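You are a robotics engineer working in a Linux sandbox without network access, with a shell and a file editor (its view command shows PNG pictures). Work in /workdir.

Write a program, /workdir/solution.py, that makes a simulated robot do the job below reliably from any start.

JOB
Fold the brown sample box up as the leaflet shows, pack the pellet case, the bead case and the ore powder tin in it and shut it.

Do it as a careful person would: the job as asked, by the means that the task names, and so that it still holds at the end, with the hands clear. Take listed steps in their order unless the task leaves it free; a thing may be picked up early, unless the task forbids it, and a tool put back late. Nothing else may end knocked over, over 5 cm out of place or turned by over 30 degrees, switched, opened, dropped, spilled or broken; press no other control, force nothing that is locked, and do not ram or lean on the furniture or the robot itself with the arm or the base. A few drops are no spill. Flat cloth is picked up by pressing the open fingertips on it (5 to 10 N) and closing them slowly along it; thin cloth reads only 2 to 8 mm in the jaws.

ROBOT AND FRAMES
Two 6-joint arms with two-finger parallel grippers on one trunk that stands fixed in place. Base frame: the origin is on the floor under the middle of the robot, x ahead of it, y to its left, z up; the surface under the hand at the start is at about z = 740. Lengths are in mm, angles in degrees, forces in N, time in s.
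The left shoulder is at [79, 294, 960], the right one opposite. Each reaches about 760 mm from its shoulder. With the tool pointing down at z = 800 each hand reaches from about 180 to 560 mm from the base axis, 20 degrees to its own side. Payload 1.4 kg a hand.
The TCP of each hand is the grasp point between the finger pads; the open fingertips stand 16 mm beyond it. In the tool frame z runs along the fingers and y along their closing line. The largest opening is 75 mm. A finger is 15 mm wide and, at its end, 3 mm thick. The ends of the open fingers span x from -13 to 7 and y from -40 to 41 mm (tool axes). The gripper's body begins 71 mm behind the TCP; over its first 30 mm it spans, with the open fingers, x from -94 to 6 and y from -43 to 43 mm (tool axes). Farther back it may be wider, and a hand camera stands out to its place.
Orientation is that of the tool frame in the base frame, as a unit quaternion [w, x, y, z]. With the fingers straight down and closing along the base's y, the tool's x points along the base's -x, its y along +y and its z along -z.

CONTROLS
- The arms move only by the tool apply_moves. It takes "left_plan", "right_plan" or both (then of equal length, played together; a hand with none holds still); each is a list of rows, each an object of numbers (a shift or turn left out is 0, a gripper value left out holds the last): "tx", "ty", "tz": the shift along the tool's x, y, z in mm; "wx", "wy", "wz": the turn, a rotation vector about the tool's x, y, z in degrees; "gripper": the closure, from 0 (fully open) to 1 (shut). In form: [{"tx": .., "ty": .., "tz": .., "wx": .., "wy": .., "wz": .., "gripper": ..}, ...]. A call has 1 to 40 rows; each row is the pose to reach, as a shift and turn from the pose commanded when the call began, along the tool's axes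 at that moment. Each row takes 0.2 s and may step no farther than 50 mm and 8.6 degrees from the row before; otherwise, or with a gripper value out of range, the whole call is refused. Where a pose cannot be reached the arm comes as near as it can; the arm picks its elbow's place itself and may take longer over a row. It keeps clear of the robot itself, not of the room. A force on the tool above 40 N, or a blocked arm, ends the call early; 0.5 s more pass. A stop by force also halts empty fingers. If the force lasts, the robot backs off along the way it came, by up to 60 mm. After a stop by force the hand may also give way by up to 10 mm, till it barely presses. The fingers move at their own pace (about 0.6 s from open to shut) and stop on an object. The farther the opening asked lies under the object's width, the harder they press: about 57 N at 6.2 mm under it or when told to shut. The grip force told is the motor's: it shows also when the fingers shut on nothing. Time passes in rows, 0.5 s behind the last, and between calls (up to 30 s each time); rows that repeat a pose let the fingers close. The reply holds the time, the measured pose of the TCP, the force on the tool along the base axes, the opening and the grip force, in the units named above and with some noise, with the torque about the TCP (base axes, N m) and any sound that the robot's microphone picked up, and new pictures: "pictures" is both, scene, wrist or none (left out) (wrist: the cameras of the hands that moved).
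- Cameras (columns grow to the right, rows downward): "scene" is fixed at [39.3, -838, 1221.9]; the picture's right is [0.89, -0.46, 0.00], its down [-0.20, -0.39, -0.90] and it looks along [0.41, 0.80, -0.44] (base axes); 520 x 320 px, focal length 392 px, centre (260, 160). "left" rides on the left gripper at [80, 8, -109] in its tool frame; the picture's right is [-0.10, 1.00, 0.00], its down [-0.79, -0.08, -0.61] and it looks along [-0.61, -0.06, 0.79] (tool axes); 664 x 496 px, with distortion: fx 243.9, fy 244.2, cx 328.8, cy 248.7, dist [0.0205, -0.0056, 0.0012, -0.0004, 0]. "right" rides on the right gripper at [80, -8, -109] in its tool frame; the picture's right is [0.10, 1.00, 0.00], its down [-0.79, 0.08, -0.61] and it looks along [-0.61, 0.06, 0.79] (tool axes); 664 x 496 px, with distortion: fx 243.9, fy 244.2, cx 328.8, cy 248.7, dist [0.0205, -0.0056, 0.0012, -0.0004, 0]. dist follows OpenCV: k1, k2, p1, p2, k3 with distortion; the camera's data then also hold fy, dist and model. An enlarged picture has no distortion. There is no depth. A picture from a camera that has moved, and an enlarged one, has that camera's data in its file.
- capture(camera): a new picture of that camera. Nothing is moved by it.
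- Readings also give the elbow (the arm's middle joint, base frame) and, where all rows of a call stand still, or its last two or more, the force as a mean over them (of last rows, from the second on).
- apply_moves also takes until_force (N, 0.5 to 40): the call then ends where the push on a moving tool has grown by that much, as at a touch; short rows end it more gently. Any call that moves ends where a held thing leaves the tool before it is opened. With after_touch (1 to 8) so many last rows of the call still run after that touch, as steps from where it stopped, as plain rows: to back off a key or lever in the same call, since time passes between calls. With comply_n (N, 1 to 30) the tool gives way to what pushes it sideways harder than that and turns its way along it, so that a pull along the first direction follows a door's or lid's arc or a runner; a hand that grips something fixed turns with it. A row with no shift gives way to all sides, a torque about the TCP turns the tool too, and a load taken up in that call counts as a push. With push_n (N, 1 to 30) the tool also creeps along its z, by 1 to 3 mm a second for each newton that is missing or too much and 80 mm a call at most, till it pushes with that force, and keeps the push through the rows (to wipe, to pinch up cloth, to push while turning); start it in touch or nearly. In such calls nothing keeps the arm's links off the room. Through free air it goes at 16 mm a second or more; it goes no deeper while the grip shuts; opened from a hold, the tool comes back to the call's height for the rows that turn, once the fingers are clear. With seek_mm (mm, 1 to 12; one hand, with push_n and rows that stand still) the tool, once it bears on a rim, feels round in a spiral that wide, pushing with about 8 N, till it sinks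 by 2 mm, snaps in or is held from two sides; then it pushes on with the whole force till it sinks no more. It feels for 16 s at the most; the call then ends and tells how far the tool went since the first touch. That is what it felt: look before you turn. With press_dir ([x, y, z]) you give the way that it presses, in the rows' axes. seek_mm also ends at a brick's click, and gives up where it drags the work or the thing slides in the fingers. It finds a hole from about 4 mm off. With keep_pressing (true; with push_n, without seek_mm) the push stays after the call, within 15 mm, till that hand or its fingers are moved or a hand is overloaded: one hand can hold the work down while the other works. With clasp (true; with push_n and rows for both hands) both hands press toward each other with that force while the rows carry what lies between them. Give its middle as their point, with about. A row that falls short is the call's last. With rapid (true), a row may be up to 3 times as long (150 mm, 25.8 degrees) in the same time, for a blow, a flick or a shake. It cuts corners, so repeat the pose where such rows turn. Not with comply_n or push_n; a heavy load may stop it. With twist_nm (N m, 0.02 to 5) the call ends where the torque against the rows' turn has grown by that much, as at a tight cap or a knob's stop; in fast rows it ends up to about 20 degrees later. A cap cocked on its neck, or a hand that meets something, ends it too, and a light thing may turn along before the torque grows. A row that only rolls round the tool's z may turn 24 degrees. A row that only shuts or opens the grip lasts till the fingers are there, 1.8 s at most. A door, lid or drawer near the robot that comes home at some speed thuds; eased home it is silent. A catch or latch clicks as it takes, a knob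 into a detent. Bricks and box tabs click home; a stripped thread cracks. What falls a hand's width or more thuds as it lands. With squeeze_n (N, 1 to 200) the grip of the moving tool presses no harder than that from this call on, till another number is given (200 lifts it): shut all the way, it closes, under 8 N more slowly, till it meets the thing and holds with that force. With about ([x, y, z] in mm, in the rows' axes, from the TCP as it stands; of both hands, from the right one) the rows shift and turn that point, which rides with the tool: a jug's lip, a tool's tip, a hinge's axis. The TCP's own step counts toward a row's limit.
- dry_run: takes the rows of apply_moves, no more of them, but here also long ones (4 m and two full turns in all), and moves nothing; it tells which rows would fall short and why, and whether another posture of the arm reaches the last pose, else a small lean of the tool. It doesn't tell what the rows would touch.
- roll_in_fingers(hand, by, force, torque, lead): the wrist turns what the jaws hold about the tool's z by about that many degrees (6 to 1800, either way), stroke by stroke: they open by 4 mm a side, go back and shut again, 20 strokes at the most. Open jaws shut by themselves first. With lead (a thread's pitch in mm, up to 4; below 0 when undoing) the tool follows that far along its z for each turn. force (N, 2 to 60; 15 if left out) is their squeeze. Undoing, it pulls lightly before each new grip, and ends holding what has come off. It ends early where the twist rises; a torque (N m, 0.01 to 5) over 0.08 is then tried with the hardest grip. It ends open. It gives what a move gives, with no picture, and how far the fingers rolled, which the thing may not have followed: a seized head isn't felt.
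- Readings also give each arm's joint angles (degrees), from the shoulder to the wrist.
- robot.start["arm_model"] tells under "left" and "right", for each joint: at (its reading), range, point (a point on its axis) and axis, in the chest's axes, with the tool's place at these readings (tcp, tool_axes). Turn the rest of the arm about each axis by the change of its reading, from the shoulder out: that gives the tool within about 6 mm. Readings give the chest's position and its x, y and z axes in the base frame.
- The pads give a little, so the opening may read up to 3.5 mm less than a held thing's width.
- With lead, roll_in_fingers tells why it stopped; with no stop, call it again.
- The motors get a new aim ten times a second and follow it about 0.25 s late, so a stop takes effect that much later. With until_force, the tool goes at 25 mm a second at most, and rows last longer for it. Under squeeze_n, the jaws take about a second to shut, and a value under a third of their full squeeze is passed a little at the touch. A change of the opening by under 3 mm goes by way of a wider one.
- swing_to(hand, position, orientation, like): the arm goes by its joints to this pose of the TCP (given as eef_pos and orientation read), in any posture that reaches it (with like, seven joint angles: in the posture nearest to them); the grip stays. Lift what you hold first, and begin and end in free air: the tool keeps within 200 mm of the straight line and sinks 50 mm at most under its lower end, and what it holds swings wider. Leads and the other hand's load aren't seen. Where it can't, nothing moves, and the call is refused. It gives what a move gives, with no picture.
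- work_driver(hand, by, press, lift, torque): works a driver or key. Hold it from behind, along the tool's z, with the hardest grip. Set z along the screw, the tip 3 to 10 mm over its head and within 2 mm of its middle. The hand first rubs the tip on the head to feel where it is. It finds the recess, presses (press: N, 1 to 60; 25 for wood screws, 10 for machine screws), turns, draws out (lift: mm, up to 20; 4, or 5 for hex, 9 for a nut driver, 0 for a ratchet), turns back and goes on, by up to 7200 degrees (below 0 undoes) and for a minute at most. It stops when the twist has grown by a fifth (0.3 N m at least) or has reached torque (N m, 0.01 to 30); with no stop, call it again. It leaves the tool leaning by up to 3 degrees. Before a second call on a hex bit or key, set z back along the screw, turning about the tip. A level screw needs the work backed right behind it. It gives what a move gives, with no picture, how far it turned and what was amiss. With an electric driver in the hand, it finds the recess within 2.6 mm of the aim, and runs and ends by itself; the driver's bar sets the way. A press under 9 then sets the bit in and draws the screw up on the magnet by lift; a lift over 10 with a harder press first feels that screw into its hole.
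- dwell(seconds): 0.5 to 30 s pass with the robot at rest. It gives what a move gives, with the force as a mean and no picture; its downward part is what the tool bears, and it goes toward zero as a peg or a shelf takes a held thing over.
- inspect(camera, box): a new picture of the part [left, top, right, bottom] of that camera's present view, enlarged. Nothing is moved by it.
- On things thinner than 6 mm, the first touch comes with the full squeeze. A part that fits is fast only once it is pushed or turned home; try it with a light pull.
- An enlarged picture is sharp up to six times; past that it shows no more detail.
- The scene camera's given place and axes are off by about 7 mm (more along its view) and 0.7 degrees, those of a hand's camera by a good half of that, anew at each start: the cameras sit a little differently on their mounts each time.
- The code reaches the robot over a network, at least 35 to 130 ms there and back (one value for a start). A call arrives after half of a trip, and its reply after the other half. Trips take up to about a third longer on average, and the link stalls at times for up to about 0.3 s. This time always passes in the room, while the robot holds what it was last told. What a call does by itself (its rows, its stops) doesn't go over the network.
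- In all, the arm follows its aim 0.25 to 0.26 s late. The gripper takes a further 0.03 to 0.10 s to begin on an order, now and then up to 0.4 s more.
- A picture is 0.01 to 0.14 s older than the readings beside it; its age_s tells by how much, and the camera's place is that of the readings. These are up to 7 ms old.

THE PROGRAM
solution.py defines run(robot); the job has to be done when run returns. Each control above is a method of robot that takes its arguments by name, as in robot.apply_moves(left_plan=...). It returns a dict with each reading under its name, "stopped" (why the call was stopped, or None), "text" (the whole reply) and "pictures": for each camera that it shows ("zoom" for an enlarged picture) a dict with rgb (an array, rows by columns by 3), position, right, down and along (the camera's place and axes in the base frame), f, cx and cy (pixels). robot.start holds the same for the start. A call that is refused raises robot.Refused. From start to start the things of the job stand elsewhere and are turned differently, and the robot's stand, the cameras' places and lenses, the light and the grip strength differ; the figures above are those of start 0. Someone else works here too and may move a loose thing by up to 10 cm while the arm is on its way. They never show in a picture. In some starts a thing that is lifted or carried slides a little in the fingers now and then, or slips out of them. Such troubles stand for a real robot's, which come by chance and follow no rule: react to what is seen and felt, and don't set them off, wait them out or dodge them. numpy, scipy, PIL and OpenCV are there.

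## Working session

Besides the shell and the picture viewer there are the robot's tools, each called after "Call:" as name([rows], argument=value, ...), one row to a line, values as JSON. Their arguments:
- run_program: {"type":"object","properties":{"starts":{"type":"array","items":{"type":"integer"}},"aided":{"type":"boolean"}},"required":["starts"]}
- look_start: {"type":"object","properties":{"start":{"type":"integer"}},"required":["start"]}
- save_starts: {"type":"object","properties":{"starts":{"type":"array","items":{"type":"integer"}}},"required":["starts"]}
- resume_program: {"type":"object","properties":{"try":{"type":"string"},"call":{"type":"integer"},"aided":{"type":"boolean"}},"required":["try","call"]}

Start 0 reads:
time_s: 0.0
left_eef_pos: [334.7, 207.3, 950.8]
left_orientation: [-0.003, 0.002, 1.0, -0.004]
left_ft_force: [-0.3, 0.5, -0.5]
left_moment: [0.0, 0.0, 0.05]
left_width: 74.9
left_grasp_force: 0.1
left_joint angles: [15.9, 13.5, 0.0, 96.2, 70.4, 89.5, 15.8]
left_elbow: [138.0, 278.1, 1217.0]
right_eef_pos: [266.4, -62.7, 986.7]
right_orientation: [0.003, -0.001, 1.0, -0.001]
right_ft_force: [0.4, -0.1, -0.5]
right_moment: [-0.01, 0.0, -0.01]
right_width: 74.9
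right_grasp_force: 0.1
right_joint angles: [43.6, 16.0, 0.0, 84.8, 79.1, 90.3, 43.5]
right_elbow: [126.9, -236.1, 1214.0]
chest position: [-0.0, -0.2, 959.9]
chest axes: [[1.0, -0.0004, 0.0], [0.0004, 1.0, 0.0], [0.0, 0.0, 1.0]]
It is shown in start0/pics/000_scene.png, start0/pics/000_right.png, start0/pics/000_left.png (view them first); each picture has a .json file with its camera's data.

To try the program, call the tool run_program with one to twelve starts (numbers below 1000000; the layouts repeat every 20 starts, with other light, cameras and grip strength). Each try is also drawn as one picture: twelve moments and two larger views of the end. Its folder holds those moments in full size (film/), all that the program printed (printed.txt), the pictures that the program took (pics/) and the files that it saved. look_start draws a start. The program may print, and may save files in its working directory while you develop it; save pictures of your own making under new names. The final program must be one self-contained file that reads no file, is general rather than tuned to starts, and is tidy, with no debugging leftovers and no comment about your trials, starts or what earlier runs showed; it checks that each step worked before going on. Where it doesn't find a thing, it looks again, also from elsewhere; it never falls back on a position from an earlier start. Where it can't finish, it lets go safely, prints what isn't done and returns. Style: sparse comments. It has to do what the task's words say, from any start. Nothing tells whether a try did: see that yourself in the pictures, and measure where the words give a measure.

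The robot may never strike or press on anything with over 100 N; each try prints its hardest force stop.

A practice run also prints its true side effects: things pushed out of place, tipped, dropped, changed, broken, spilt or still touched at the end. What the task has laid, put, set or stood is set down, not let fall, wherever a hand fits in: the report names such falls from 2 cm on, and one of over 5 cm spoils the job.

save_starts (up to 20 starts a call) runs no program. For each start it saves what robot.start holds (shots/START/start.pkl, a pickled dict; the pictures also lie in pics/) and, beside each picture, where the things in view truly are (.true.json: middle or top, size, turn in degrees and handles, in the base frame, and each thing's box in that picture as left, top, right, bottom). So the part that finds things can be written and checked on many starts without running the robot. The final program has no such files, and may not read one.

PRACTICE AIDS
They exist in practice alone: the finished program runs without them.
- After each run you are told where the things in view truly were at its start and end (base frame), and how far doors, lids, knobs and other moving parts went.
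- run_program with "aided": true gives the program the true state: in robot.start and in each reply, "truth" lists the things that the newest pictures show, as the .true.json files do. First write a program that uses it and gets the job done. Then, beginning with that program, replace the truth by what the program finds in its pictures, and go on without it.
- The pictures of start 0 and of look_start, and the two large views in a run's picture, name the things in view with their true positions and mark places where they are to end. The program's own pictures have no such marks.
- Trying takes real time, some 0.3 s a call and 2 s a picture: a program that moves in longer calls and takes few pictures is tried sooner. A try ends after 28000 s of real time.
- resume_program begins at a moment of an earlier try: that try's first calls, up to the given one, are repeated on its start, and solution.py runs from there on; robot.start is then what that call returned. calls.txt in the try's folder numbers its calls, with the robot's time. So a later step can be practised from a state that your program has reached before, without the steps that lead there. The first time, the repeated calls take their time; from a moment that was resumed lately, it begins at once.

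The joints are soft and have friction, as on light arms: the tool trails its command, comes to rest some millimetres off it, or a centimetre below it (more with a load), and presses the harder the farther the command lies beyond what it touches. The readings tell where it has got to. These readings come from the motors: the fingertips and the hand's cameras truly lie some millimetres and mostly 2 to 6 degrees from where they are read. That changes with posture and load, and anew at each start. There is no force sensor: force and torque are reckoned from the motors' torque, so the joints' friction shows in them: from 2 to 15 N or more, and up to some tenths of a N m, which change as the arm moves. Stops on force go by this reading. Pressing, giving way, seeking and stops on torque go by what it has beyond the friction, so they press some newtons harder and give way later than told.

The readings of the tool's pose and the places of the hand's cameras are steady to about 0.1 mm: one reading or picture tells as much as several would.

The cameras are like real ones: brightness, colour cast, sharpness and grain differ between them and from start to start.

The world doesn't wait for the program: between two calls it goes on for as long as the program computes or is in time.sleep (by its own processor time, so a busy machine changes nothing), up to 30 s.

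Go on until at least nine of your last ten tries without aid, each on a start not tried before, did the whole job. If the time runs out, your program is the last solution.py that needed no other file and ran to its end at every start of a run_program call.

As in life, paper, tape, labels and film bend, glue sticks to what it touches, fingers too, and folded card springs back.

```bash
cd /workdir; ls -laR . | head -50; cat start0/pics/*.json; nproc; free -g
```

```text
.:
total 16
drwxr-xr-x  4 agent agent 4096 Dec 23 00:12 .
drwxr-xr-x 22 root  root  4096 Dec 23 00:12 ..
drwxr-xr-x  2 agent agent 4096 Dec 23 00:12 pics
drwxr-xr-x  3 agent agent 4096 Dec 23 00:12 start0

./pics:
total 8
drwxr-xr-x 2 agent agent 4096 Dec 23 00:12 .
drwxr-xr-x 4 agent agent 4096 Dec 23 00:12 ..

./start0:
total 12
drwxr-xr-x 3 agent agent 4096 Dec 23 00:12 .
drwxr-xr-x 4 agent agent 4096 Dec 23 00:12 ..
drwxr-xr-x 2 agent agent 4096 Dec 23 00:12 pics

./start0/pics:
total 1160
drwxr-xr-x 2 agent agent   4096 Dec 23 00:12 .
drwxr-xr-x 3 agent agent   4096 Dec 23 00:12 ..
-rw-r--r-- 1 agent agent    276 Jan  1  1970 000_left.json
-rw-r--r-- 1 agent agent 499630 Jan  1  1970 000_left.png
-rw-r--r-- 1 agent agent    273 Jan  1  1970 000_right.json
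-rw-r--r-- 1 agent agent 434812 Jan  1  1970 000_right.png
-rw-r--r-- 1 agent agent    196 Jan  1  1970 000_scene.json
-rw-r--r-- 1 agent agent 225473 Jan  1  1970 000_scene.png
{"position": [255.1, 216.5, 1060.3], "right": [0.1004, 0.995, -0.0093], "down": [0.7894, -0.0739, 0.6094], "along": [0.6056, -0.0686, -0.7928], "f": 243.9, "cx": 328.8, "cy": 248.7, "fy": 244.2, "dist": [0.0205, -0.0056, 0.0012, -0.0004, 0], "model": "radial", "age_s": 0.117}{"position": [185.8, -70.3, 1095.7], "right": [-0.0999, 0.995, -0.0027], "down": [0.783, 0.0803, 0.6169], "along": [0.614, 0.0595, -0.7871], "f": 243.9, "cx": 328.8, "cy": 248.7, "fy": 244.2, "dist": [0.0205, -0.0056, 0.0012, -0.0004, 0], "model": "radial", "age_s": 0.107}{"position": [39.3, -838.0, 1221.9], "right": [0.8869, -0.4619, 0.0], "down": [-0.2043, -0.3922, -0.8969], "along": [0.4143, 0.7955, -0.4422], "f": 391.5, "cx": 260.0, "cy": 160.0, "age_s": 0.093}2
               total        used        free      shared  buff/cache   available
Mem:               3           0           3           0           0           3
Swap:              0           0           0
```

View /workdir/start0/pics/000_scene.png

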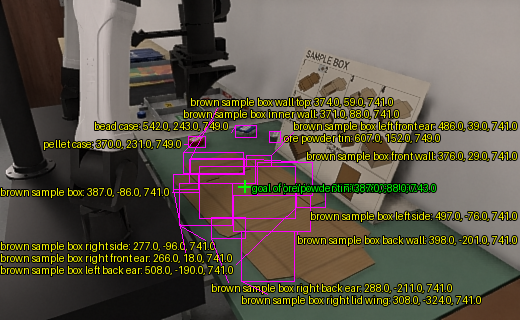

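View /workdir/start0/pics/000_right.png

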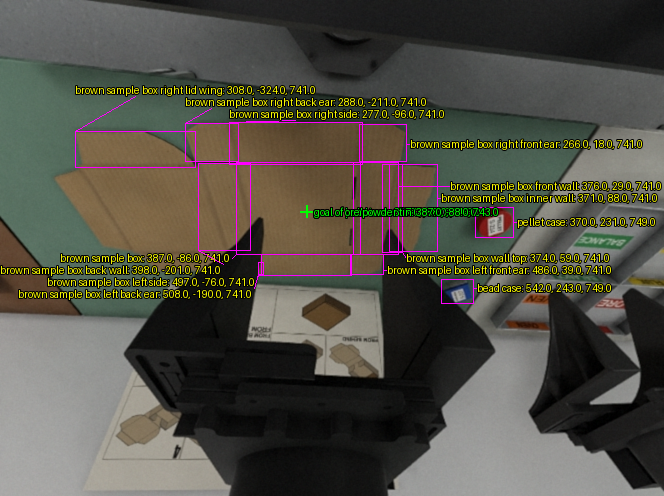

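View /workdir/start0/pics/000_left.png

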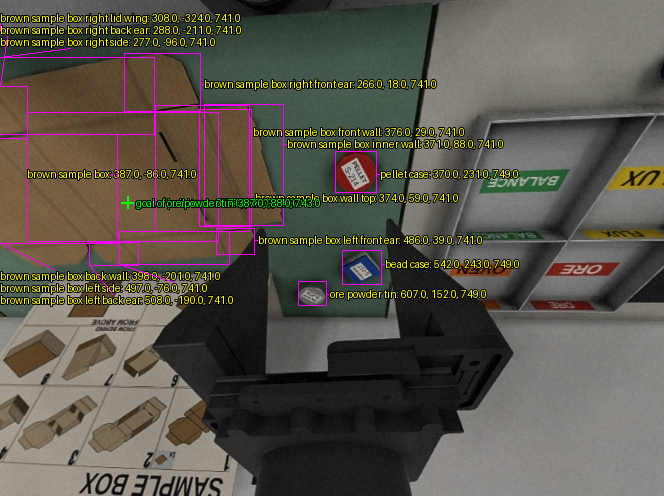

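Call:
save_starts(starts=[0,1,2,3,4,5,6,7,8,9,10,11,12,13,14,15,16,17,18,19])

```text
shots/0: start.pkl, pics/000_scene.true.json, pics/000_right.true.json, pics/000_left.true.json
shots/1: start.pkl, pics/000_scene.true.json, pics/000_right.true.json, pics/000_left.true.json
shots/2: start.pkl, pics/000_scene.true.json, pics/000_right.true.json, pics/000_left.true.json
shots/3: start.pkl, pics/000_scene.true.json, pics/000_right.true.json, pics/000_left.true.json
shots/4: start.pkl, pics/000_scene.true.json, pics/000_right.true.json, pics/000_left.true.json
shots/5: start.pkl, pics/000_scene.true.json, pics/000_right.true.json, pics/000_left.true.json
shots/6: start.pkl, pics/000_scene.true.json, pics/000_right.true.json, pics/000_left.true.json
shots/7: start.pkl, pics/000_scene.true.json, pics/000_right.true.json, pics/000_left.true.json
shots/8: start.pkl, pics/000_scene.true.json, pics/000_right.true.json, pics/000_left.true.json
shots/9: start.pkl, pics/000_scene.true.json, pics/000_right.true.json, pics/000_left.true.json
shots/10: start.pkl, pics/000_scene.true.json, pics/000_right.true.json, pics/000_left.true.json
shots/11: start.pkl, pics/000_scene.true.json, pics/000_right.true.json, pics/000_left.true.json
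shots/12: start.pkl, pics/000_scene.true.json, pics/000_right.true.json, pics/000_left.true.json
shots/13: start.pkl, pics/000_scene.true.json, pics/000_right.true.json, pics/000_left.true.json
shots/14: start.pkl, pics/000_scene.true.json, pics/000_right.true.json, pics/000_left.true.json
shots/15: start.pkl, pics/000_scene.true.json, pics/000_right.true.json, pics/000_left.true.json
shots/16: start.pkl, pics/000_scene.true.json, pics/000_right.true.json, pics/000_left.true.json
shots/17: start.pkl, pics/000_scene.true.json, pics/000_right.true.json, pics/000_left.true.json
shots/18: start.pkl, pics/000_scene.true.json, pics/000_right.true.json, pics/000_left.true.json
shots/19: start.pkl, pics/000_scene.true.json, pics/000_right.true.json, pics/000_left.true.json
```

```bash
cd /workdir; ls shots/0 shots/0/pics; python3 -c "
import json,pickle
for c in ['scene','right','left']:
    d=json.load(open(f'shots/0/pics/000_{c}.true.json'))
    print(c)
    for x in (d if isinstance(d,list) else d.items()): print('  ',x)
s=pickle.load(open('shots/0/start.pkl','rb'))
for k,v in s.items():
    if k!='pictures': print(k,v)
for k,v in s['pictures'].items():
    print(k,{a:(b if a!='rgb' else b.shape) for a,b in v.items()})
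"; python3 -c "import sys;print(sys.version)"; pip list 2>/dev/null
```

```text
shots/0:
pics
start.pkl

shots/0/pics:
000_left.json
000_left.png
000_left.true.json
000_right.json
000_right.png
000_right.true.json
000_scene.json
000_scene.png
000_scene.true.json
scene
   ('time_s', 0.0)
   ('things', [{'name': 'brown sample box', 'centre': [387.0, -86.0, 741.0], 'size': [168.0, 178.0, 3.0], 'yaw': -175.0, 'tilt': 0, 'foot_top_z': [740.0, 743.0], 'box': [199, 166, 295, 218]}, {'name': 'pellet case', 'centre': [370.0, 231.0, 749.0], 'size': [51.0, 51.0, 18.0], 'yaw': 29.0, 'tilt': 0, 'foot_top_z': [740.0, 758.0], 'box': [188, 136, 205, 147]}, {'name': 'brown sample box inside', 'top': [387.0, -88.0, 743.0], 'size': [141.0, 141.0], 'yaw': -175.0}, {'name': 'bead case', 'centre': [542.0, 243.0, 749.0], 'size': [49.0, 49.0, 18.0], 'yaw': -145.0, 'tilt': 0, 'foot_top_z': [740.0, 758.0], 'box': [235, 125, 256, 137]}, {'name': 'ore powder tin', 'centre': [607.0, 152.0, 749.0], 'size': [51.0, 51.0, 18.0], 'yaw': -128.0, 'tilt': 0, 'foot_top_z': [740.0, 758.0], 'box': [269, 131, 280, 142]}, {'name': 'brown sample box inner wall', 'centre': [371.0, 88.0, 741.0], 'handles': [[369.0, 106.0, 741.0]], 'moves': 'turns', 'axis': [1.0, 0.09, 0.0], 'pivot': [373.0, 62.0, 741.0], 'now': -0.0, 'shut_open': [90.0, 0.0], 'box': [183, 152, 243, 173]}, {'name': 'brown sample box right side', 'centre': [277.0, -96.0, 741.0], 'moves': 'turns', 'axis': [-0.09, 1.0, 0.0], 'pivot': [303.0, -94.0, 741.0], 'now': -0.0, 'shut_open': [90.0, 0.0], 'box': [179, 183, 232, 225]}, {'name': 'brown sample box right front ear', 'centre': [266.0, 18.0, 741.0], 'handles': [[268.0, 41.0, 741.0]], 'moves': 'turns', 'axis': [1.0, 0.09, 0.0], 'pivot': [268.0, -11.0, 741.0], 'now': -0.0, 'shut_open': [90.0, 0.0], 'box':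 [173, 174, 198, 189]}, {'name': 'brown sample box wall top', 'centre': [374.0, 59.0, 741.0], 'moves': 'turns', 'axis': [1.0, 0.09, 0.0], 'pivot': [374.0, 56.0, 741.0], 'now': -0.0, 'shut_open': [90.0, 0.0], 'box': [190, 158, 244, 174]}, {'name': 'brown sample box front wall', 'centre': [376.0, 29.0, 741.0], 'moves': 'turns', 'axis': [1.0, 0.09, 0.0], 'pivot': [379.0, 3.0, 741.0], 'now': -0.0, 'shut_open': [90.0, 0.0], 'box': [189, 159, 255, 183]}, {'name': 'brown sample box right back ear', 'centre': [288.0, -211.0, 741.0], 'handles': [[294.0, -233.0, 741.0]], 'moves': 'turns', 'axis': [-1.0, -0.09, 0.0], 'pivot': [284.0, -181.0, 741.0], 'now': 0.0, 'shut_open': [90.0, 0.0], 'box': [211, 217, 245, 238]}, {'name': 'brown sample box left front ear', 'centre': [486.0, 39.0, 741.0], 'handles': [[474.0, 60.0, 741.0]], 'moves': 'turns', 'axis': [1.0, 0.09, 0.0], 'pivot': [490.0, 10.0, 741.0], 'now': -0.0, 'shut_open': [90.0, 0.0], 'box': [246, 155, 271, 166]}, {'name': 'brown sample box back wall', 'centre': [398.0, -201.0, 741.0], 'moves': 'turns', 'axis': [-1.0, -0.09, 0.0], 'pivot': [395.0, -175.0, 741.0], 'now': -0.0, 'shut_open': [90.0, 0.0], 'box': [233, 195, 310, 231]}, {'name': 'brown sample box left side', 'centre': [497.0, -76.0, 741.0], 'moves': 'turns', 'axis': [0.09, -1.0, 0.0], 'pivot': [471.0, -78.0, 741.0], 'now': -0.0, 'shut_open': [90.0, 0.0], 'box': [257, 162, 312, 195]}, {'name': 'brown sample box right lid wing', 'centre': [308.0, -324.0, 741.0], 'handles': [[293.0, -338.0, 741.0]], 'moves': 'turns', 'axis': [-0.09, 1.0, 0.0], 'pivot': [329.0, -319.0, 741.0], 'now': 0.0, 'shut_open': [90.0, 0.0], 'box': [241, 231, 294, 281]}, {'name': 'brown sample box left back ear', 'centre': [508.0, -190.0, 741.0], 'handles': [[499.0, -214.0, 741.0]], 'moves': 'turns',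 'axis': [-1.0, -0.09, 0.0], 'pivot': [506.0, -161.0, 741.0], 'now': 0.0, 'shut_open': [90.0, 0.0], 'box': [296, 189, 325, 207]}])
right
   ('time_s', 0.0)
   ('things', [{'name': 'brown sample box', 'centre': [387.0, -86.0, 741.0], 'size': [168.0, 178.0, 3.0], 'yaw': -175.0, 'tilt': 0, 'foot_top_z': [740.0, 743.0], 'box': [236, 162, 360, 254]}, {'name': 'pellet case', 'centre': [370.0, 231.0, 749.0], 'size': [51.0, 51.0, 18.0], 'yaw': 29.0, 'tilt': 0, 'foot_top_z': [740.0, 758.0], 'box': [475, 207, 513, 237]}, {'name': 'brown sample box inside', 'top': [387.0, -88.0, 743.0], 'size': [141.0, 141.0], 'yaw': -175.0}, {'name': 'bead case', 'centre': [542.0, 243.0, 749.0], 'size': [49.0, 49.0, 18.0], 'yaw': -145.0, 'tilt': 0, 'foot_top_z': [740.0, 758.0], 'box': [441, 279, 473, 303]}, {'name': 'ore powder tin', 'centre': [607.0, 152.0, 749.0], 'size': [51.0, 51.0, 18.0], 'yaw': -128.0, 'tilt': 0, 'foot_top_z': [740.0, 758.0]}, {'name': 'brown sample box inner wall', 'centre': [371.0, 88.0, 741.0], 'handles': [[369.0, 106.0, 741.0]], 'moves': 'turns', 'axis': [1.0, 0.09, 0.0], 'pivot': [373.0, 62.0, 741.0], 'now': -0.0, 'shut_open': [90.0, 0.0], 'box': [389, 164, 437, 251]}, {'name': 'brown sample box right side', 'centre': [277.0, -96.0, 741.0], 'moves': 'turns', 'axis': [-0.09, 1.0, 0.0], 'pivot': [303.0, -94.0, 741.0], 'now': -0.0, 'shut_open': [90.0, 0.0], 'box': [229, 122, 362, 164]}, {'name': 'brown sample box right front ear', 'centre': [266.0, 18.0, 741.0], 'handles': [[268.0, 41.0, 741.0]], 'moves': 'turns', 'axis': [1.0, 0.09, 0.0], 'pivot': [268.0, -11.0, 741.0], 'now': -0.0, 'shut_open': [90.0, 0.0], 'box': [359, 124, 406, 161]}, {'name': 'brown sample box wall top', 'centre': [374.0, 59.0, 741.0], 'moves': 'turns', 'axis': [1.0, 0.09, 0.0], 'pivot': [374.0, 56.0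, 741.0], 'now': -0.0, 'shut_open': [90.0, 0.0], 'box': [382, 164, 402, 252]}, {'name': 'brown sample box front wall', 'centre': [376.0, 29.0, 741.0], 'moves': 'turns', 'axis': [1.0, 0.09, 0.0], 'pivot': [379.0, 3.0, 741.0], 'now': -0.0, 'shut_open': [90.0, 0.0], 'box': [353, 162, 398, 254]}, {'name': 'brown sample box right back ear', 'centre': [288.0, -211.0, 741.0], 'handles': [[294.0, -233.0, 741.0]], 'moves': 'turns', 'axis': [-1.0, -0.09, 0.0], 'pivot': [284.0, -181.0, 741.0], 'now': 0.0, 'shut_open': [90.0, 0.0], 'box': [185, 123, 238, 161]}, {'name': 'brown sample box left front ear', 'centre': [486.0, 39.0, 741.0], 'handles': [[474.0, 60.0, 741.0]], 'moves': 'turns', 'axis': [1.0, 0.09, 0.0], 'pivot': [490.0, 10.0, 741.0], 'now': -0.0, 'shut_open': [90.0, 0.0], 'box': [350, 254, 383, 274]}, {'name': 'brown sample box back wall', 'centre': [398.0, -201.0, 741.0], 'moves': 'turns', 'axis': [-1.0, -0.09, 0.0], 'pivot': [395.0, -175.0, 741.0], 'now': -0.0, 'shut_open': [90.0, 0.0], 'box': [198, 163, 250, 250]}, {'name': 'brown sample box left side', 'centre': [497.0, -76.0, 741.0], 'moves': 'turns', 'axis': [0.09, -1.0, 0.0], 'pivot': [471.0, -78.0, 741.0], 'now': -0.0, 'shut_open': [90.0, 0.0], 'box': [261, 254, 351, 275]}, {'name': 'brown sample box right lid wing', 'centre': [308.0, -324.0, 741.0], 'handles': [[293.0, -338.0, 741.0]], 'moves': 'turns', 'axis': [-0.09, 1.0, 0.0], 'pivot': [329.0, -319.0, 741.0], 'now': 0.0, 'shut_open': [90.0, 0.0], 'box': [75, 131, 195, 167]}, {'name': 'brown sample box left back ear', 'centre': [508.0, -190.0, 741.0], 'handles': [[499.0, -214.0, 741.0]], 'moves': 'turns', 'axis': [-1.0, -0.09, 0.0], 'pivot': [506.0, -161.0, 741.0], 'now': 0.0, 'shut_open': [90.0, 0.0], 'box': [258, 262, 263, 274]}])
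left
   ('time_s', 0.0)
   ('things', [{'name': 'brown sample box', 'centre': [387.0, -86.0, 741.0], 'size': [168.0, 178.0, 3.0], 'yaw': -175.0, 'tilt': 0, 'foot_top_z': [740.0, 743.0], 'box': [27, 112, 218, 241]}, {'name': 'pellet case', 'centre': [370.0, 231.0, 749.0], 'size': [51.0, 51.0, 18.0], 'yaw': 29.0, 'tilt': 0, 'foot_top_z': [740.0, 758.0], 'box': [335, 151, 376, 192]}, {'name': 'brown sample box inside', 'top': [387.0, -88.0, 743.0], 'size': [141.0, 141.0], 'yaw': -175.0}, {'name': 'bead case', 'centre': [542.0, 243.0, 749.0], 'size': [49.0, 49.0, 18.0], 'yaw': -145.0, 'tilt': 0, 'foot_top_z': [740.0, 758.0], 'box': [342, 250, 381, 284]}, {'name': 'ore powder tin', 'centre': [607.0, 152.0, 749.0], 'size': [51.0, 51.0, 18.0], 'yaw': -128.0, 'tilt': 0, 'foot_top_z': [740.0, 758.0], 'box': [298, 281, 326, 305]}, {'name': 'brown sample box inner wall', 'centre': [371.0, 88.0, 741.0], 'handles': [[369.0, 106.0, 741.0]], 'moves': 'turns', 'axis': [1.0, 0.09, 0.0], 'pivot': [373.0, 62.0, 741.0], 'now': -0.0, 'shut_open': [90.0, 0.0], 'box': [204, 104, 283, 225]}, {'name': 'brown sample box right side', 'centre': [277.0, -96.0, 741.0], 'moves': 'turns', 'axis': [-0.09, 1.0, 0.0], 'pivot': [303.0, -94.0, 741.0], 'now': -0.0, 'shut_open': [90.0, 0.0], 'box': [-13, 57, 154, 134]}, {'name': 'brown sample box right front ear', 'centre': [266.0, 18.0, 741.0], 'handles': [[268.0, 41.0, 741.0]], 'moves': 'turns', 'axis': [1.0, 0.09, 0.0], 'pivot': [268.0, -11.0, 741.0], 'now': -0.0, 'shut_open': [90.0, 0.0], 'box': [124, 53, 200, 111]}, {'name': 'brown sample box wall top', 'centre': [374.0, 59.0, 741.0], 'moves': 'turns', 'axis': [1.0, 0.09, 0.0], 'pivot': [374.0, 56.0, 741.0], 'now': -0.0, 'shut_open': [90.0, 0.0], 'box': [199, 109, 251, 226]}, {'name': 'brown sample box front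 wall', 'centre': [376.0, 29.0, 741.0], 'moves': 'turns', 'axis': [1.0, 0.09, 0.0], 'pivot': [379.0, 3.0, 741.0], 'now': -0.0, 'shut_open': [90.0, 0.0], 'box': [155, 105, 249, 231]}, {'name': 'brown sample box right back ear', 'centre': [288.0, -211.0, 741.0], 'handles': [[294.0, -233.0, 741.0]], 'moves': 'turns', 'axis': [-1.0, -0.09, 0.0], 'pivot': [284.0, -181.0, 741.0], 'now': 0.0, 'shut_open': [90.0, 0.0], 'box': [-13, 86, 27, 138]}, {'name': 'brown sample box left front ear', 'centre': [486.0, 39.0, 741.0], 'handles': [[474.0, 60.0, 741.0]], 'moves': 'turns', 'axis': [1.0, 0.09, 0.0], 'pivot': [490.0, 10.0, 741.0], 'now': -0.0, 'shut_open': [90.0, 0.0], 'box': [216, 228, 254, 254]}, {'name': 'brown sample box back wall', 'centre': [398.0, -201.0, 741.0], 'moves': 'turns', 'axis': [-1.0, -0.09, 0.0], 'pivot': [395.0, -175.0, 741.0], 'now': -0.0, 'shut_open': [90.0, 0.0], 'box': [-8, 134, 117, 243]}, {'name': 'brown sample box left side', 'centre': [497.0, -76.0, 741.0], 'moves': 'turns', 'axis': [0.09, -1.0, 0.0], 'pivot': [471.0, -78.0, 741.0], 'now': -0.0, 'shut_open': [90.0, 0.0], 'box': [119, 231, 229, 264]}, {'name': 'brown sample box right lid wing', 'centre': [308.0, -324.0, 741.0], 'handles': [[293.0, -338.0, 741.0]], 'moves': 'turns', 'axis': [-0.09, 1.0, 0.0], 'pivot': [329.0, -319.0, 741.0], 'now': 0.0, 'shut_open': [90.0, 0.0], 'box': [-13, 138, -9, 146]}, {'name': 'brown sample box left back ear', 'centre': [508.0, -190.0, 741.0], 'handles': [[499.0, -214.0, 741.0]], 'moves': 'turns', 'axis': [-1.0, -0.09, 0.0], 'pivot': [506.0, -161.0, 741.0], 'now': 0.0, 'shut_open': [90.0, 0.0], 'box': [89, 242, 138, 265]}])
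stopped None
text time_s: 0.0
left_eef_pos: [334.7, 207.3, 950.8]
left_orientation: [-0.003, 0.002, 1.0, -0.004]
left_ft_force: [-0.3, 0.5, -0.5]
left_moment: [0.0, 0.0, 0.05]
left_width: 74.9
left_grasp_force: 0.1
left_joint angles: [15.9, 13.5, 0.0, 96.2, 70.4, 89.5, 15.8]
left_elbow: [138.0, 278.1, 1217.0]
right_eef_pos: [266.4, -62.7, 986.7]
right_orientation: [0.003, -0.001, 1.0, -0.001]
right_ft_force: [0.4, -0.1, -0.5]
right_moment: [-0.01, 0.0, -0.01]
right_width: 74.9
right_grasp_force: 0.1
right_joint angles: [43.6, 16.0, 0.0, 84.8, 79.1, 90.3, 43.5]
right_elbow: [126.9, -236.1, 1214.0]
chest position: [-0.0, -0.2, 959.9]
chest axes: [[1.0, -0.0004, 0.0], [0.0004, 1.0, 0.0], [0.0, 0.0, 1.0]]
time_s 0.0
left_eef_pos [334.7, 207.3, 950.8]
left_orientation [-0.003, 0.002, 1.0, -0.004]
left_ft_force [-0.3, 0.5, -0.5]
left_moment [0.0, 0.0, 0.05]
left_width 74.9
left_grasp_force 0.1
left_joint angles [15.9, 13.5, 0.0, 96.2, 70.4, 89.5, 15.8]
left_elbow [138.0, 278.1, 1217.0]
right_eef_pos [266.4, -62.7, 986.7]
right_orientation [0.003, -0.001, 1.0, -0.001]
right_ft_force [0.4, -0.1, -0.5]
right_moment [-0.01, 0.0, -0.01]
right_width 74.9
right_grasp_force 0.1
right_joint angles [43.6, 16.0, 0.0, 84.8, 79.1, 90.3, 43.5]
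right_elbow [126.9, -236.1, 1214.0]
chest position [-0.0, -0.2, 959.9]
chest axes [[1.0, -0.0004, 0.0], [0.0004, 1.0, 0.0], [0.0, 0.0, 1.0]]
arm_model {'left': {'at': [15.95, 13.46, 0.0, 96.23, 70.43, 89.46, 15.77], 'range': [[-148.0, 173.0], [-88.0, 118.0], [0.0, 0.0], [2.0, 175.0], [-88.0, 88.0], [2.0, 178.0], [-118.0, 118.0]], 'point': [[60.0, 300.0, -40.9], [79.2, 294.5, 0.0], [79.2, 294.5, 0.0], [138.3, 277.6, 256.8], [379.5, 208.7, 230.7], [417.4, 197.9, 156.6], [379.2, 208.4, 121.4]], 'axis': [[0.0, 0.0, -1.0], [0.2748, 0.9615, 0.0], [0.0, 0.0, 0.0], [0.2748, 0.9615, 0.0], [0.2748, 0.9615, 0.0], [0.9615, -0.2748, -0.002], [0.0045, 0.0085, 1.0]], 'slides': [False, False, False, False, False, False, False], 'tcp': [334.6, 207.4, -9.4], 'tool_axes': [[-1.0, 0.0031, 0.0045], [0.0031, 1.0, -0.0085], [-0.0045, -0.0085, -1.0]]}, 'right': {'at': [43.63, 15.97, 0.0, 84.77, 79.09, 90.29, 43.48], 'range': [[-148.0, 173.0], [-88.0, 118.0], [0.0, 0.0], [2.0, 175.0], [-88.0, 88.0], [2.0, 178.0], [-118.0, 118.0]], 'point': [[60.0, -300.0, -40.9], [74.5, -286.2, 0.0], [74.5, -286.2, 0.0], [127.0, -236.1, 253.8], [309.4, -62.3, 267.1], [338.1, -34.9, 193.3], [309.7, -62.2, 157.8]], 'axis': [[0.0, 0.0, 1.0], [-0.69, 0.7238, 0.0], [0.0, 0.0, 0.0], [-0.69, 0.7238, 0.0], [-0.69, 0.7238, 0.0], [-0.7238, -0.69, -0.003], [0.0057, -0.0016, -1.0]], 'slides': [False, False, False, False, False, False, False], 'tcp': [266.5, -62.5, 26.6], 'tool_axes': [[-1.0, -0.0026, -0.0057], [-0.0026, 1.0, -0.0017], [0.0057, -0.0016, -1.0]]}}
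scene {'position': array([  39.3, -838. , 1221.9]), 'right': array([ 0.8869, -0.4619,  0.    ]), 'down': array([-0.2043, -0.3922, -0.8969]), 'along': array([ 0.4143,  0.7955, -0.4422]), 'f': 391.5, 'cx': 260.0, 'cy': 160.0, 'age_s': 0.093, 'rgb': (320, 520, 3)}
right {'position': array([ 185.8,  -70.3, 1095.7]), 'right': array([-0.0999,  0.995 , -0.0027]), 'down': array([0.783 , 0.0803, 0.6169]), 'along': array([ 0.614 ,  0.0595, -0.7871]), 'f': 243.9, 'cx': 328.8, 'cy': 248.7, 'fy': 244.2, 'dist': array([ 0.0205, -0.0056,  0.0012, -0.0004,  0.    ]), 'model': 'radial', 'age_s': 0.107, 'rgb': (496, 664, 3)}
left {'position': array([ 255.1,  216.5, 1060.3]), 'right': array([ 0.1004,  0.995 , -0.0093]), 'down': array([ 0.7894, -0.0739,  0.6094]), 'along': array([ 0.6056, -0.0686, -0.7928]), 'f': 243.9, 'cx': 328.8, 'cy': 248.7, 'fy': 244.2, 'dist': array([ 0.0205, -0.0056,  0.0012, -0.0004,  0.    ]), 'model': 'radial', 'age_s': 0.117, 'rgb': (496, 664, 3)}
3.13.15 (main, Aug  5 2026, 12:25:43) [GCC 15.3.0]
```

```bash
cd /workdir; python3 -c "
import json,pickle
for s in range(20):
    th={}
    for c in ['scene','right','left']:
        d=json.load(open(f'shots/{s}/pics/000_{c}.true.json'))
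        for t in d['things']: th[t['name']]=t
    b=th['brown sample box']
    st=pickle.load(open(f'shots/{s}/start.pkl','rb'))
    print(s,b['centre'],b['size'],b['yaw'],[ (n[:4],th[n]['centre'],th[n]['size'][0],th[n]['size'][2]) for n in ['pellet case','bead case','ore powder tin'] if n in th], st['chest position'])
    print('    ',sorted(n.replace('brown sample box ','') for n in th if 'lid' in n or 'brown' not in n or 'flap' in n or 'tuck' in n), st['left_eef_pos'], st['right_eef_pos'], st['pictures']['scene']['position'])
"
python3 -c "
from PIL import Image
W=Image.new('RGB',(520*4,320*5))
for s in range(20):
    W.paste(Image.open(f'/workdir/shots/{s}/pics/000_scene.png'),((s%4)*520,(s//4)*320))
W.save('/workdir/pics/all_scene.png')
"; python3 -c "import cv2,scipy,numpy;print(cv2.__version__,scipy.__version__,numpy.__version__)"; python3 -c "import mujoco"; python3 -c "import matplotlib"
```

```text
0 [387.0, -86.0, 741.0] [168.0, 178.0, 3.0] -175.0 [('pell', [370.0, 231.0, 749.0], 51.0, 18.0), ('bead', [542.0, 243.0, 749.0], 49.0, 18.0), ('ore ', [607.0, 152.0, 749.0], 51.0, 18.0)] [-0.0, -0.2, 959.9]
     ['bead case', 'ore powder tin', 'pellet case', 'right lid wing'] [334.7, 207.3, 950.8] [266.4, -62.7, 986.7] [  39.3 -838.  1221.9]
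1 [354.0, -124.0, 741.0] [168.0, 178.0, 3.0] 173.0 [('pell', [276.0, 170.0, 749.0], 51.0, 18.0), ('bead', [338.0, 253.0, 749.0], 49.0, 18.0), ('ore ', [493.0, 154.0, 749.0], 51.0, 18.0)] [0.1, -0.1, 960.1]
     ['bead case', 'ore powder tin', 'pellet case', 'sample box leaflet'] [287.5, 167.8, 1002.8] [315.8, -105.7, 951.4] [  -87.7 -1240.4  1137.6]
2 [371.0, -190.0, 741.0] [168.0, 178.0, 3.0] 174.0 [('pell', [437.0, 143.0, 749.0], 51.0, 18.0), ('bead', [597.0, 161.0, 749.0], 49.0, 18.0), ('ore ', [486.0, 36.0, 749.0], 51.0, 18.0)] [-0.0, 0.0, 960.0]
     ['bead case', 'clean marker', 'cloth tray', 'ore powder tin', 'pellet case'] [278.6, 442.5, 1018.4] [295.1, -155.2, 986.3] [ -66.7 -910.3 1102.1]
3 [512.0, -112.0, 741.0] [168.0, 178.0, 3.0] 178.0 [('pell', [517.0, 240.0, 749.0], 51.0, 18.0), ('bead', [412.0, 196.0, 749.0], 49.0, 18.0), ('ore ', [668.0, 239.0, 749.0], 51.0, 18.0)] [0.1, -0.1, 960.0]
     ['bead case', 'lid', 'ore powder tin', 'pellet case', 'right lid wing'] [351.8, 180.5, 956.8] [311.8, -115.8, 951.8] [ -222.6 -1071.5  1264.4]
4 [467.0, -110.0, 741.0] [168.0, 178.0, 3.0] 153.0 [('pell', [496.0, 194.0, 749.0], 51.0, 18.0), ('bead', [734.0, 203.0, 749.0], 49.0, 18.0), ('ore ', [593.0, 114.0, 749.0], 51.0, 18.0)] [-0.2, -0.0, 959.8]
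     ['bead case', 'lid', 'ore powder tin', 'pellet case', 'right lid wing'] [288.0, 167.9, 981.4] [315.1, -108.1, 951.5] [   59.8 -1283.6  1110.6]
5 [477.0, -184.0, 741.0] [168.0, 178.0, 3.0] 172.0 [('pell', [463.0, 121.0, 749.0], 51.0, 18.0), ('bead', [695.0, 146.0, 749.0], 49.0, 18.0), ('ore ', [605.0, 78.0, 749.0], 51.0, 18.0)] [-0.1, 0.2, 960.0]
     ['bead case', 'clean marker', 'ore powder tin', 'pellet case', 'right lid wing'] [352.1, 177.7, 951.6] [303.7, -129.0, 951.9] [  247.7 -1036.1  1157.2]
6 [279.0, -68.0, 741.0] [168.0, 178.0, 3.0] -175.0 [('pell', [395.0, 170.0, 749.0], 51.0, 18.0), ('bead', [547.0, 154.0, 749.0], 49.0, 18.0), ('ore ', [256.0, 234.0, 749.0], 51.0, 18.0)] [0.1, -0.1, 960.1]
     ['bead case', 'ore powder tin', 'pellet case', 'sample box leaflet'] [335.8, 211.1, 951.3] [270.8, -19.6, 952.2] [  97.1 -919.3 1064.6]
7 [357.0, -219.0, 741.0] [168.0, 178.0, 3.0] -175.0 [('pell', [331.0, 34.0, 749.0], 51.0, 18.0), ('bead', [441.0, 82.0, 749.0], 49.0, 18.0), ('ore ', [549.0, 0.0, 749.0], 51.0, 18.0)] [-0.1, -0.0, 959.9]
     ['bead case', 'lid', 'ore powder tin', 'pellet case', 'sample box leaflet'] [264.6, 68.1, 995.4] [365.6, -241.8, 950.8] [  47.5 -962.1 1242.1]
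8 [440.0, -103.0, 741.0] [168.0, 178.0, 3.0] 166.0 [('pell', [480.0, 141.0, 749.0], 51.0, 18.0), ('bead', [583.0, 228.0, 749.0], 49.0, 18.0), ('ore ', [619.0, 123.0, 749.0], 51.0, 18.0)] [-0.2, 0.0, 960.0]
     ['bead case', 'clean marker', 'lid', 'ore powder tin', 'pellet case', 'right lid wing'] [251.9, 474.1, 985.1] [256.5, -89.4, 993.8] [  -48.8 -1177.3  1242.4]
9 [405.0, -250.0, 741.0] [168.0, 178.0, 3.0] -177.0 [('pell', [389.0, 143.0, 749.0], 51.0, 18.0), ('bead', [364.0, 65.0, 749.0], 49.0, 18.0), ('ore ', [519.0, 47.0, 749.0], 51.0, 18.0)] [0.1, 0.1, 959.9]
     ['bead case', 'ore powder tin', 'pellet case', 'sample box leaflet'] [312.2, 117.4, 979.0] [325.3, -219.3, 953.4] [  -20.6 -1309.3  1342.2]
10 [349.0, -96.0, 741.0] [168.0, 178.0, 3.0] -167.0 [('pell', [454.0, 159.0, 749.0], 51.0, 18.0), ('bead', [411.0, 248.0, 749.0], 49.0, 18.0), ('ore ', [585.0, 148.0, 749.0], 51.0, 18.0)] [-0.0, -0.1, 959.9]
     ['bead case', 'ore powder tin', 'pellet case', 'right lid wing'] [309.8, 246.4, 974.6] [258.8, -83.6, 987.2] [  17.9 -807.6 1229.8]
11 [459.0, -218.0, 741.0] [168.0, 178.0, 3.0] 171.0 [('pell', [523.0, 84.0, 749.0], 51.0, 18.0), ('bead', [426.0, 79.0, 749.0], 49.0, 18.0), ('ore ', [346.0, 37.0, 749.0], 51.0, 18.0)] [0.0, -0.0, 960.0]
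     ['bead case', 'lid', 'ore powder tin', 'pellet case', 'right lid wing'] [325.4, 85.9, 952.7] [324.3, -226.8, 1001.7] [-249.  -814.5 1091.8]
12 [419.0, -179.0, 741.0] [168.0, 178.0, 3.0] 173.0 [('pell', [314.0, 36.0, 749.0], 51.0, 18.0), ('bead', [362.0, 129.0, 749.0], 49.0, 18.0), ('ore ', [546.0, 137.0, 749.0], 51.0, 18.0)] [0.0, 0.1, 959.9]
     ['bead case', 'clean marker', 'ore powder tin', 'pellet case', 'right lid wing'] [306.6, 130.2, 951.6] [306.1, -130.5, 1009.0] [ -76.4 -974.9 1064.4]
13 [319.0, -229.0, 741.0] [168.0, 178.0, 3.0] 160.0 [('pell', [269.0, 55.0, 749.0], 51.0, 18.0), ('bead', [524.0, 57.0, 749.0], 49.0, 18.0), ('ore ', [253.0, 132.0, 749.0], 51.0, 18.0)] [-0.2, -0.0, 960.0]
     ['bead case', 'lid', 'ore powder tin', 'pellet case', 'sample box leaflet'] [266.3, 55.4, 1006.0] [300.1, -257.2, 951.2] [   85.3 -1064.4  1092.1]
14 [463.0, -212.0, 741.0] [168.0, 178.0, 3.0] -175.0 [('pell', [642.0, 76.0, 749.0], 51.0, 18.0), ('bead', [344.0, 21.0, 749.0], 49.0, 18.0), ('ore ', [525.0, 55.0, 749.0], 51.0, 18.0)] [-0.0, 0.1, 960.0]
     ['bead case', 'clean marker', 'lid', 'ore powder tin', 'pellet case', 'right lid wing'] [286.4, 426.5, 1005.6] [320.8, -229.1, 951.4] [-112.4 -834.1 1158.7]
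15 [401.0, -140.0, 741.0] [168.0, 178.0, 3.0] -170.0 [('pell', [584.0, 260.0, 749.0], 51.0, 18.0), ('bead', [413.0, 244.0, 749.0], 49.0, 18.0), ('ore ', [467.0, 158.0, 749.0], 51.0, 18.0)] [0.1, -0.1, 960.0]
     ['bead case', 'clean marker', 'cloth tray', 'ore powder tin', 'pellet case'] [249.5, 480.1, 971.7] [257.2, -91.2, 1013.0] [ 112.2 -872.1 1250.4]
16 [345.0, -245.0, 741.0] [168.0, 178.0, 3.0] 163.0 [('pell', [291.0, 183.0, 749.0], 51.0, 18.0), ('bead', [463.0, 26.0, 749.0], 49.0, 18.0), ('ore ', [279.0, 1.0, 749.0], 51.0, 18.0)] [0.3, -0.1, 960.0]
     ['bead case', 'ore powder tin', 'pellet case', 'sample box leaflet'] [325.6, 69.8, 953.0] [331.1, -214.1, 994.1] [  111.6 -1068.6  1060.1]
17 [321.0, -139.0, 741.0] [168.0, 178.0, 3.0] 171.0 [('pell', [332.0, 177.0, 749.0], 51.0, 18.0), ('bead', [510.0, 249.0, 749.0], 49.0, 18.0), ('ore ', [579.0, 148.0, 749.0], 51.0, 18.0)] [-0.1, -0.1, 960.0]
     ['bead case', 'clean marker', 'cloth tray', 'ore powder tin', 'pellet case'] [253.4, 475.8, 1009.3] [252.4, -97.3, 1010.8] [   7.4 -916.3 1102.9]
18 [339.0, -124.0, 741.0] [168.0, 178.0, 3.0] 176.0 [('pell', [260.0, 181.0, 749.0], 51.0, 18.0), ('bead', [485.0, 115.0, 749.0], 49.0, 18.0), ('ore ', [594.0, 144.0, 749.0], 51.0, 18.0)] [0.1, 0.0, 960.0]
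     ['bead case', 'lid', 'ore powder tin', 'pellet case'] [292.7, 159.8, 991.5] [308.1, -125.6, 991.6] [ 109.7 -953.2 1254.7]
19 [435.0, -233.0, 741.0] [168.0, 178.0, 3.0] -171.0 [('pell', [390.0, 97.0, 749.0], 51.0, 18.0), ('bead', [388.0, 12.0, 749.0], 49.0, 18.0), ('ore ', [627.0, -16.0, 749.0], 51.0, 18.0)] [0.1, 0.0, 960.0]
     ['bead case', 'clean marker', 'cloth tray', 'ore powder tin', 'pellet case'] [284.9, 427.9, 971.4] [295.0, -154.7, 993.0] [  -22.5 -1245.3  1413.5]
4.12.0 1.16.1 2.3.5Traceback (most recent call last):
  File "<string>", line 1, in <module>
    import matplotlib
ModuleNotFoundError: No module named 'matplotlib'
```

View /workdir/pics/all_scene.png

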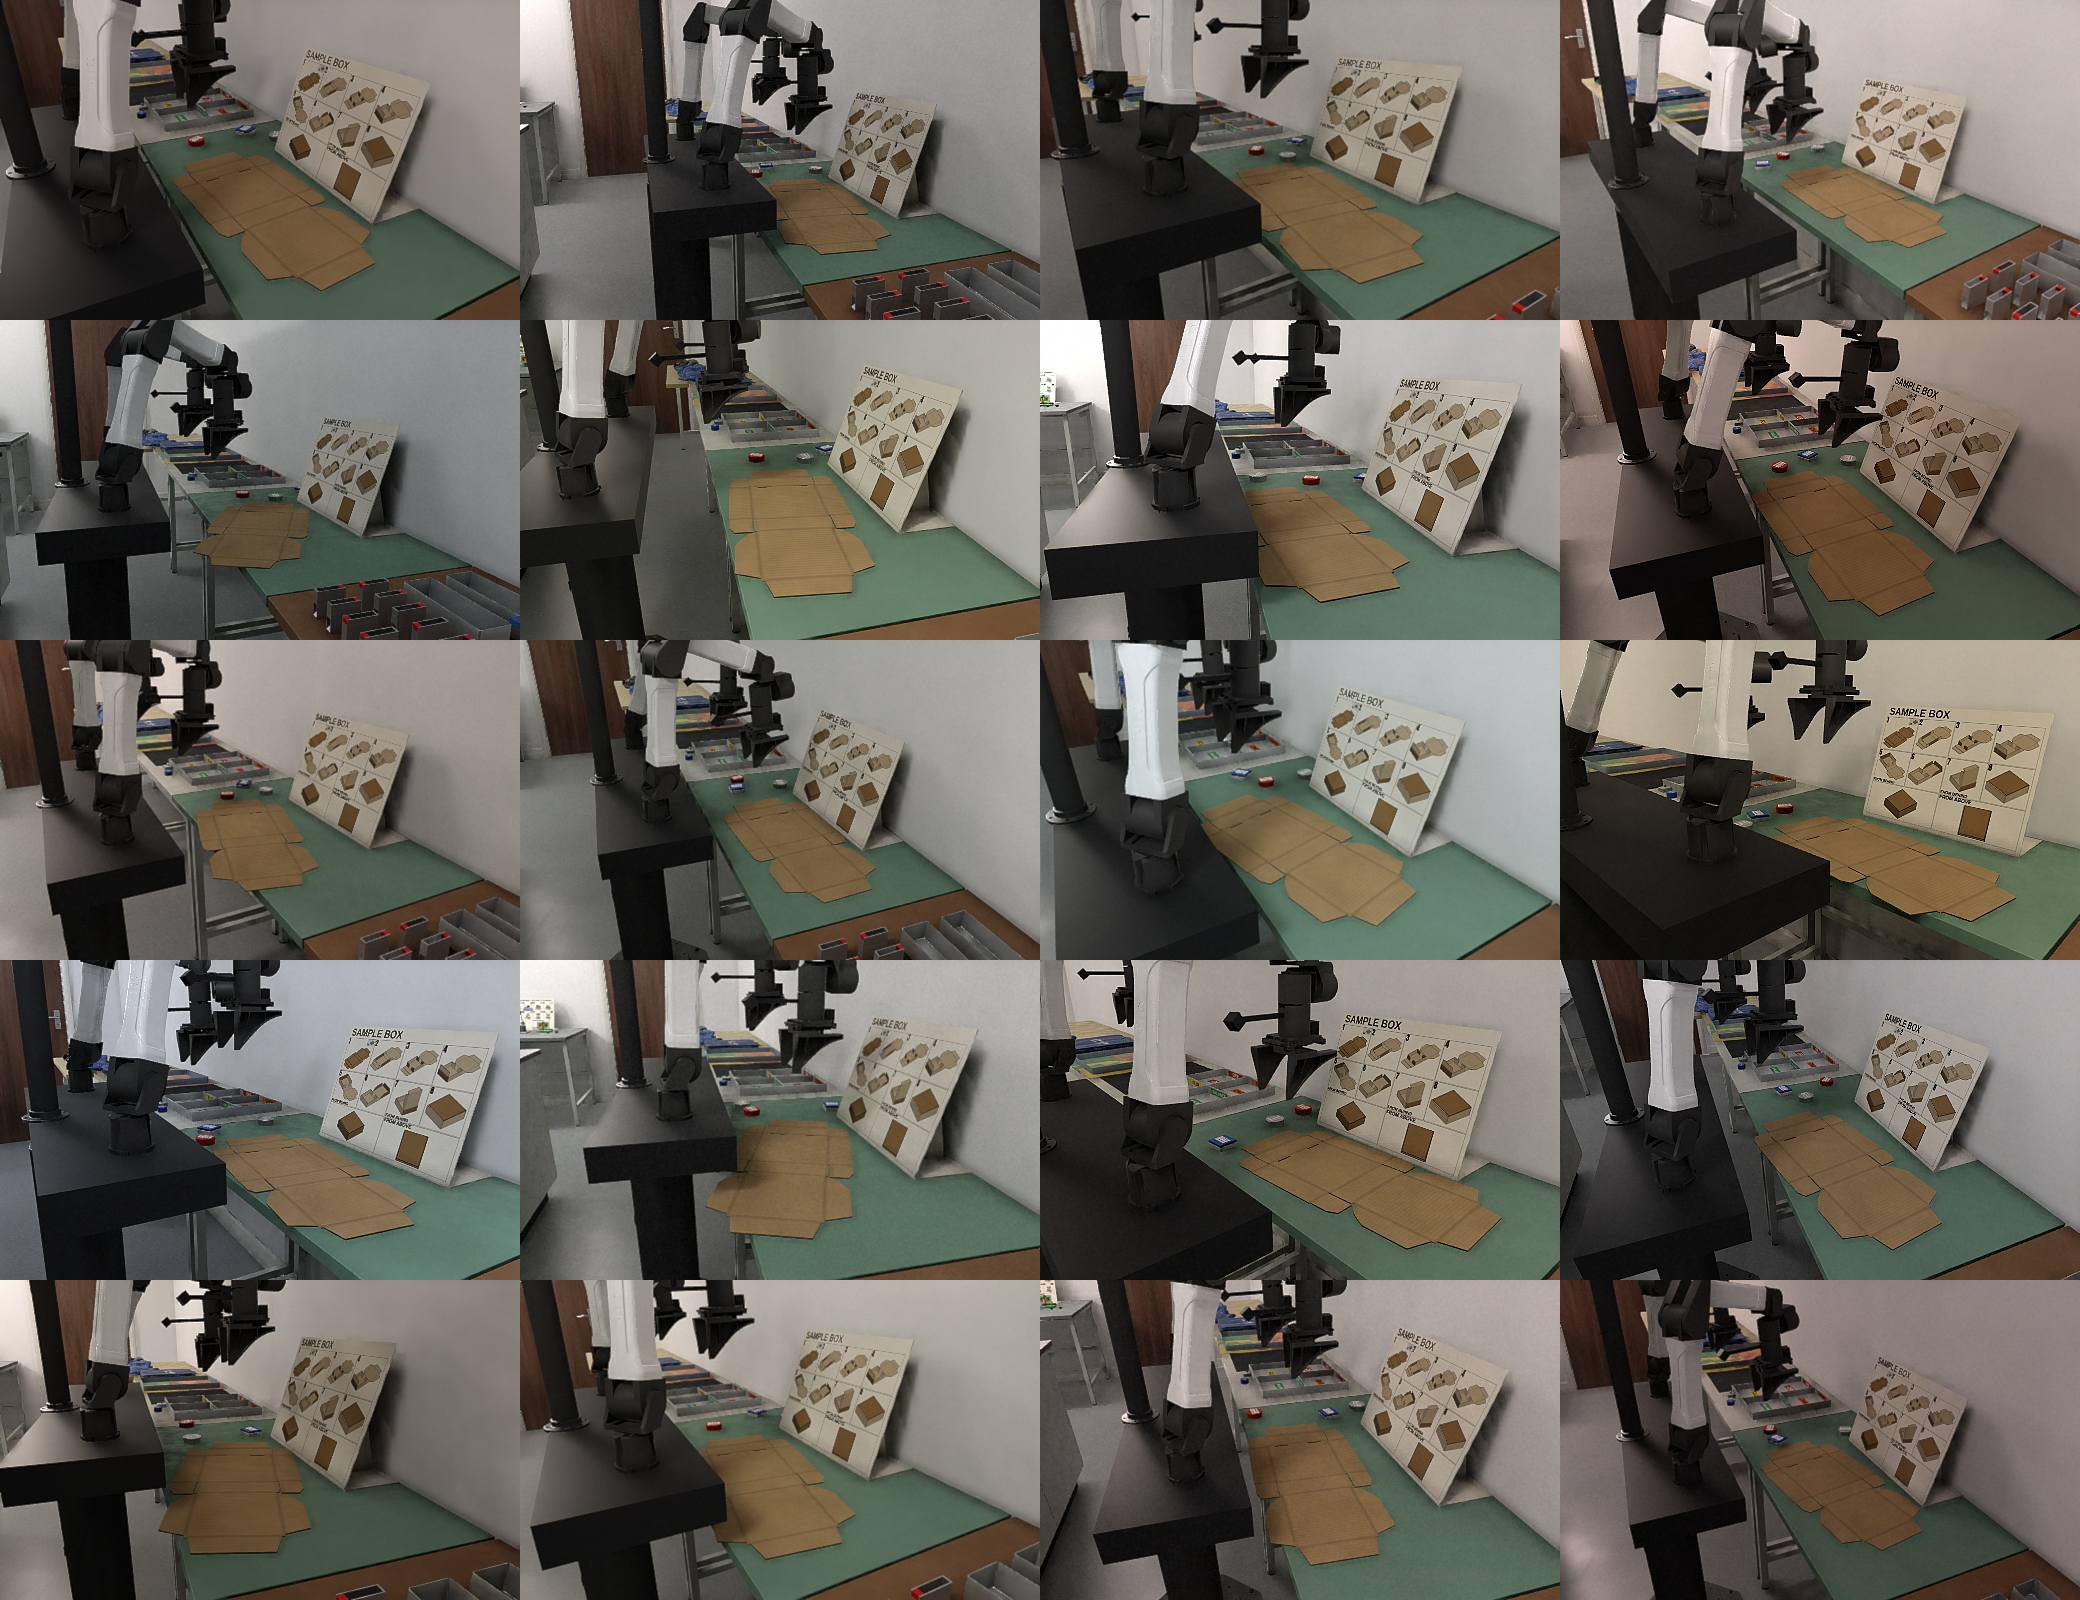

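```bash
cd /workdir; python3 -c "import mujoco;print(mujoco.__version__)"; cat > solution.py <<'E'
import numpy as np, json
def run(robot):
    print(robot.start.keys())
    print(json.dumps(robot.start.get('truth'))[:6000])
    for box in ([320,60,410,130],[390,65,500,140],[305,105,400,185],[380,115,490,210],[300,55,505,220],[200,165,480,290],[100,0,300,120]):
        r=robot.inspect(camera='scene',box=box)
    print(r['text'])
    print(r.keys())
    print(json.dumps(r.get('truth'))[:6000])
E
```

```text
3.10.0
```

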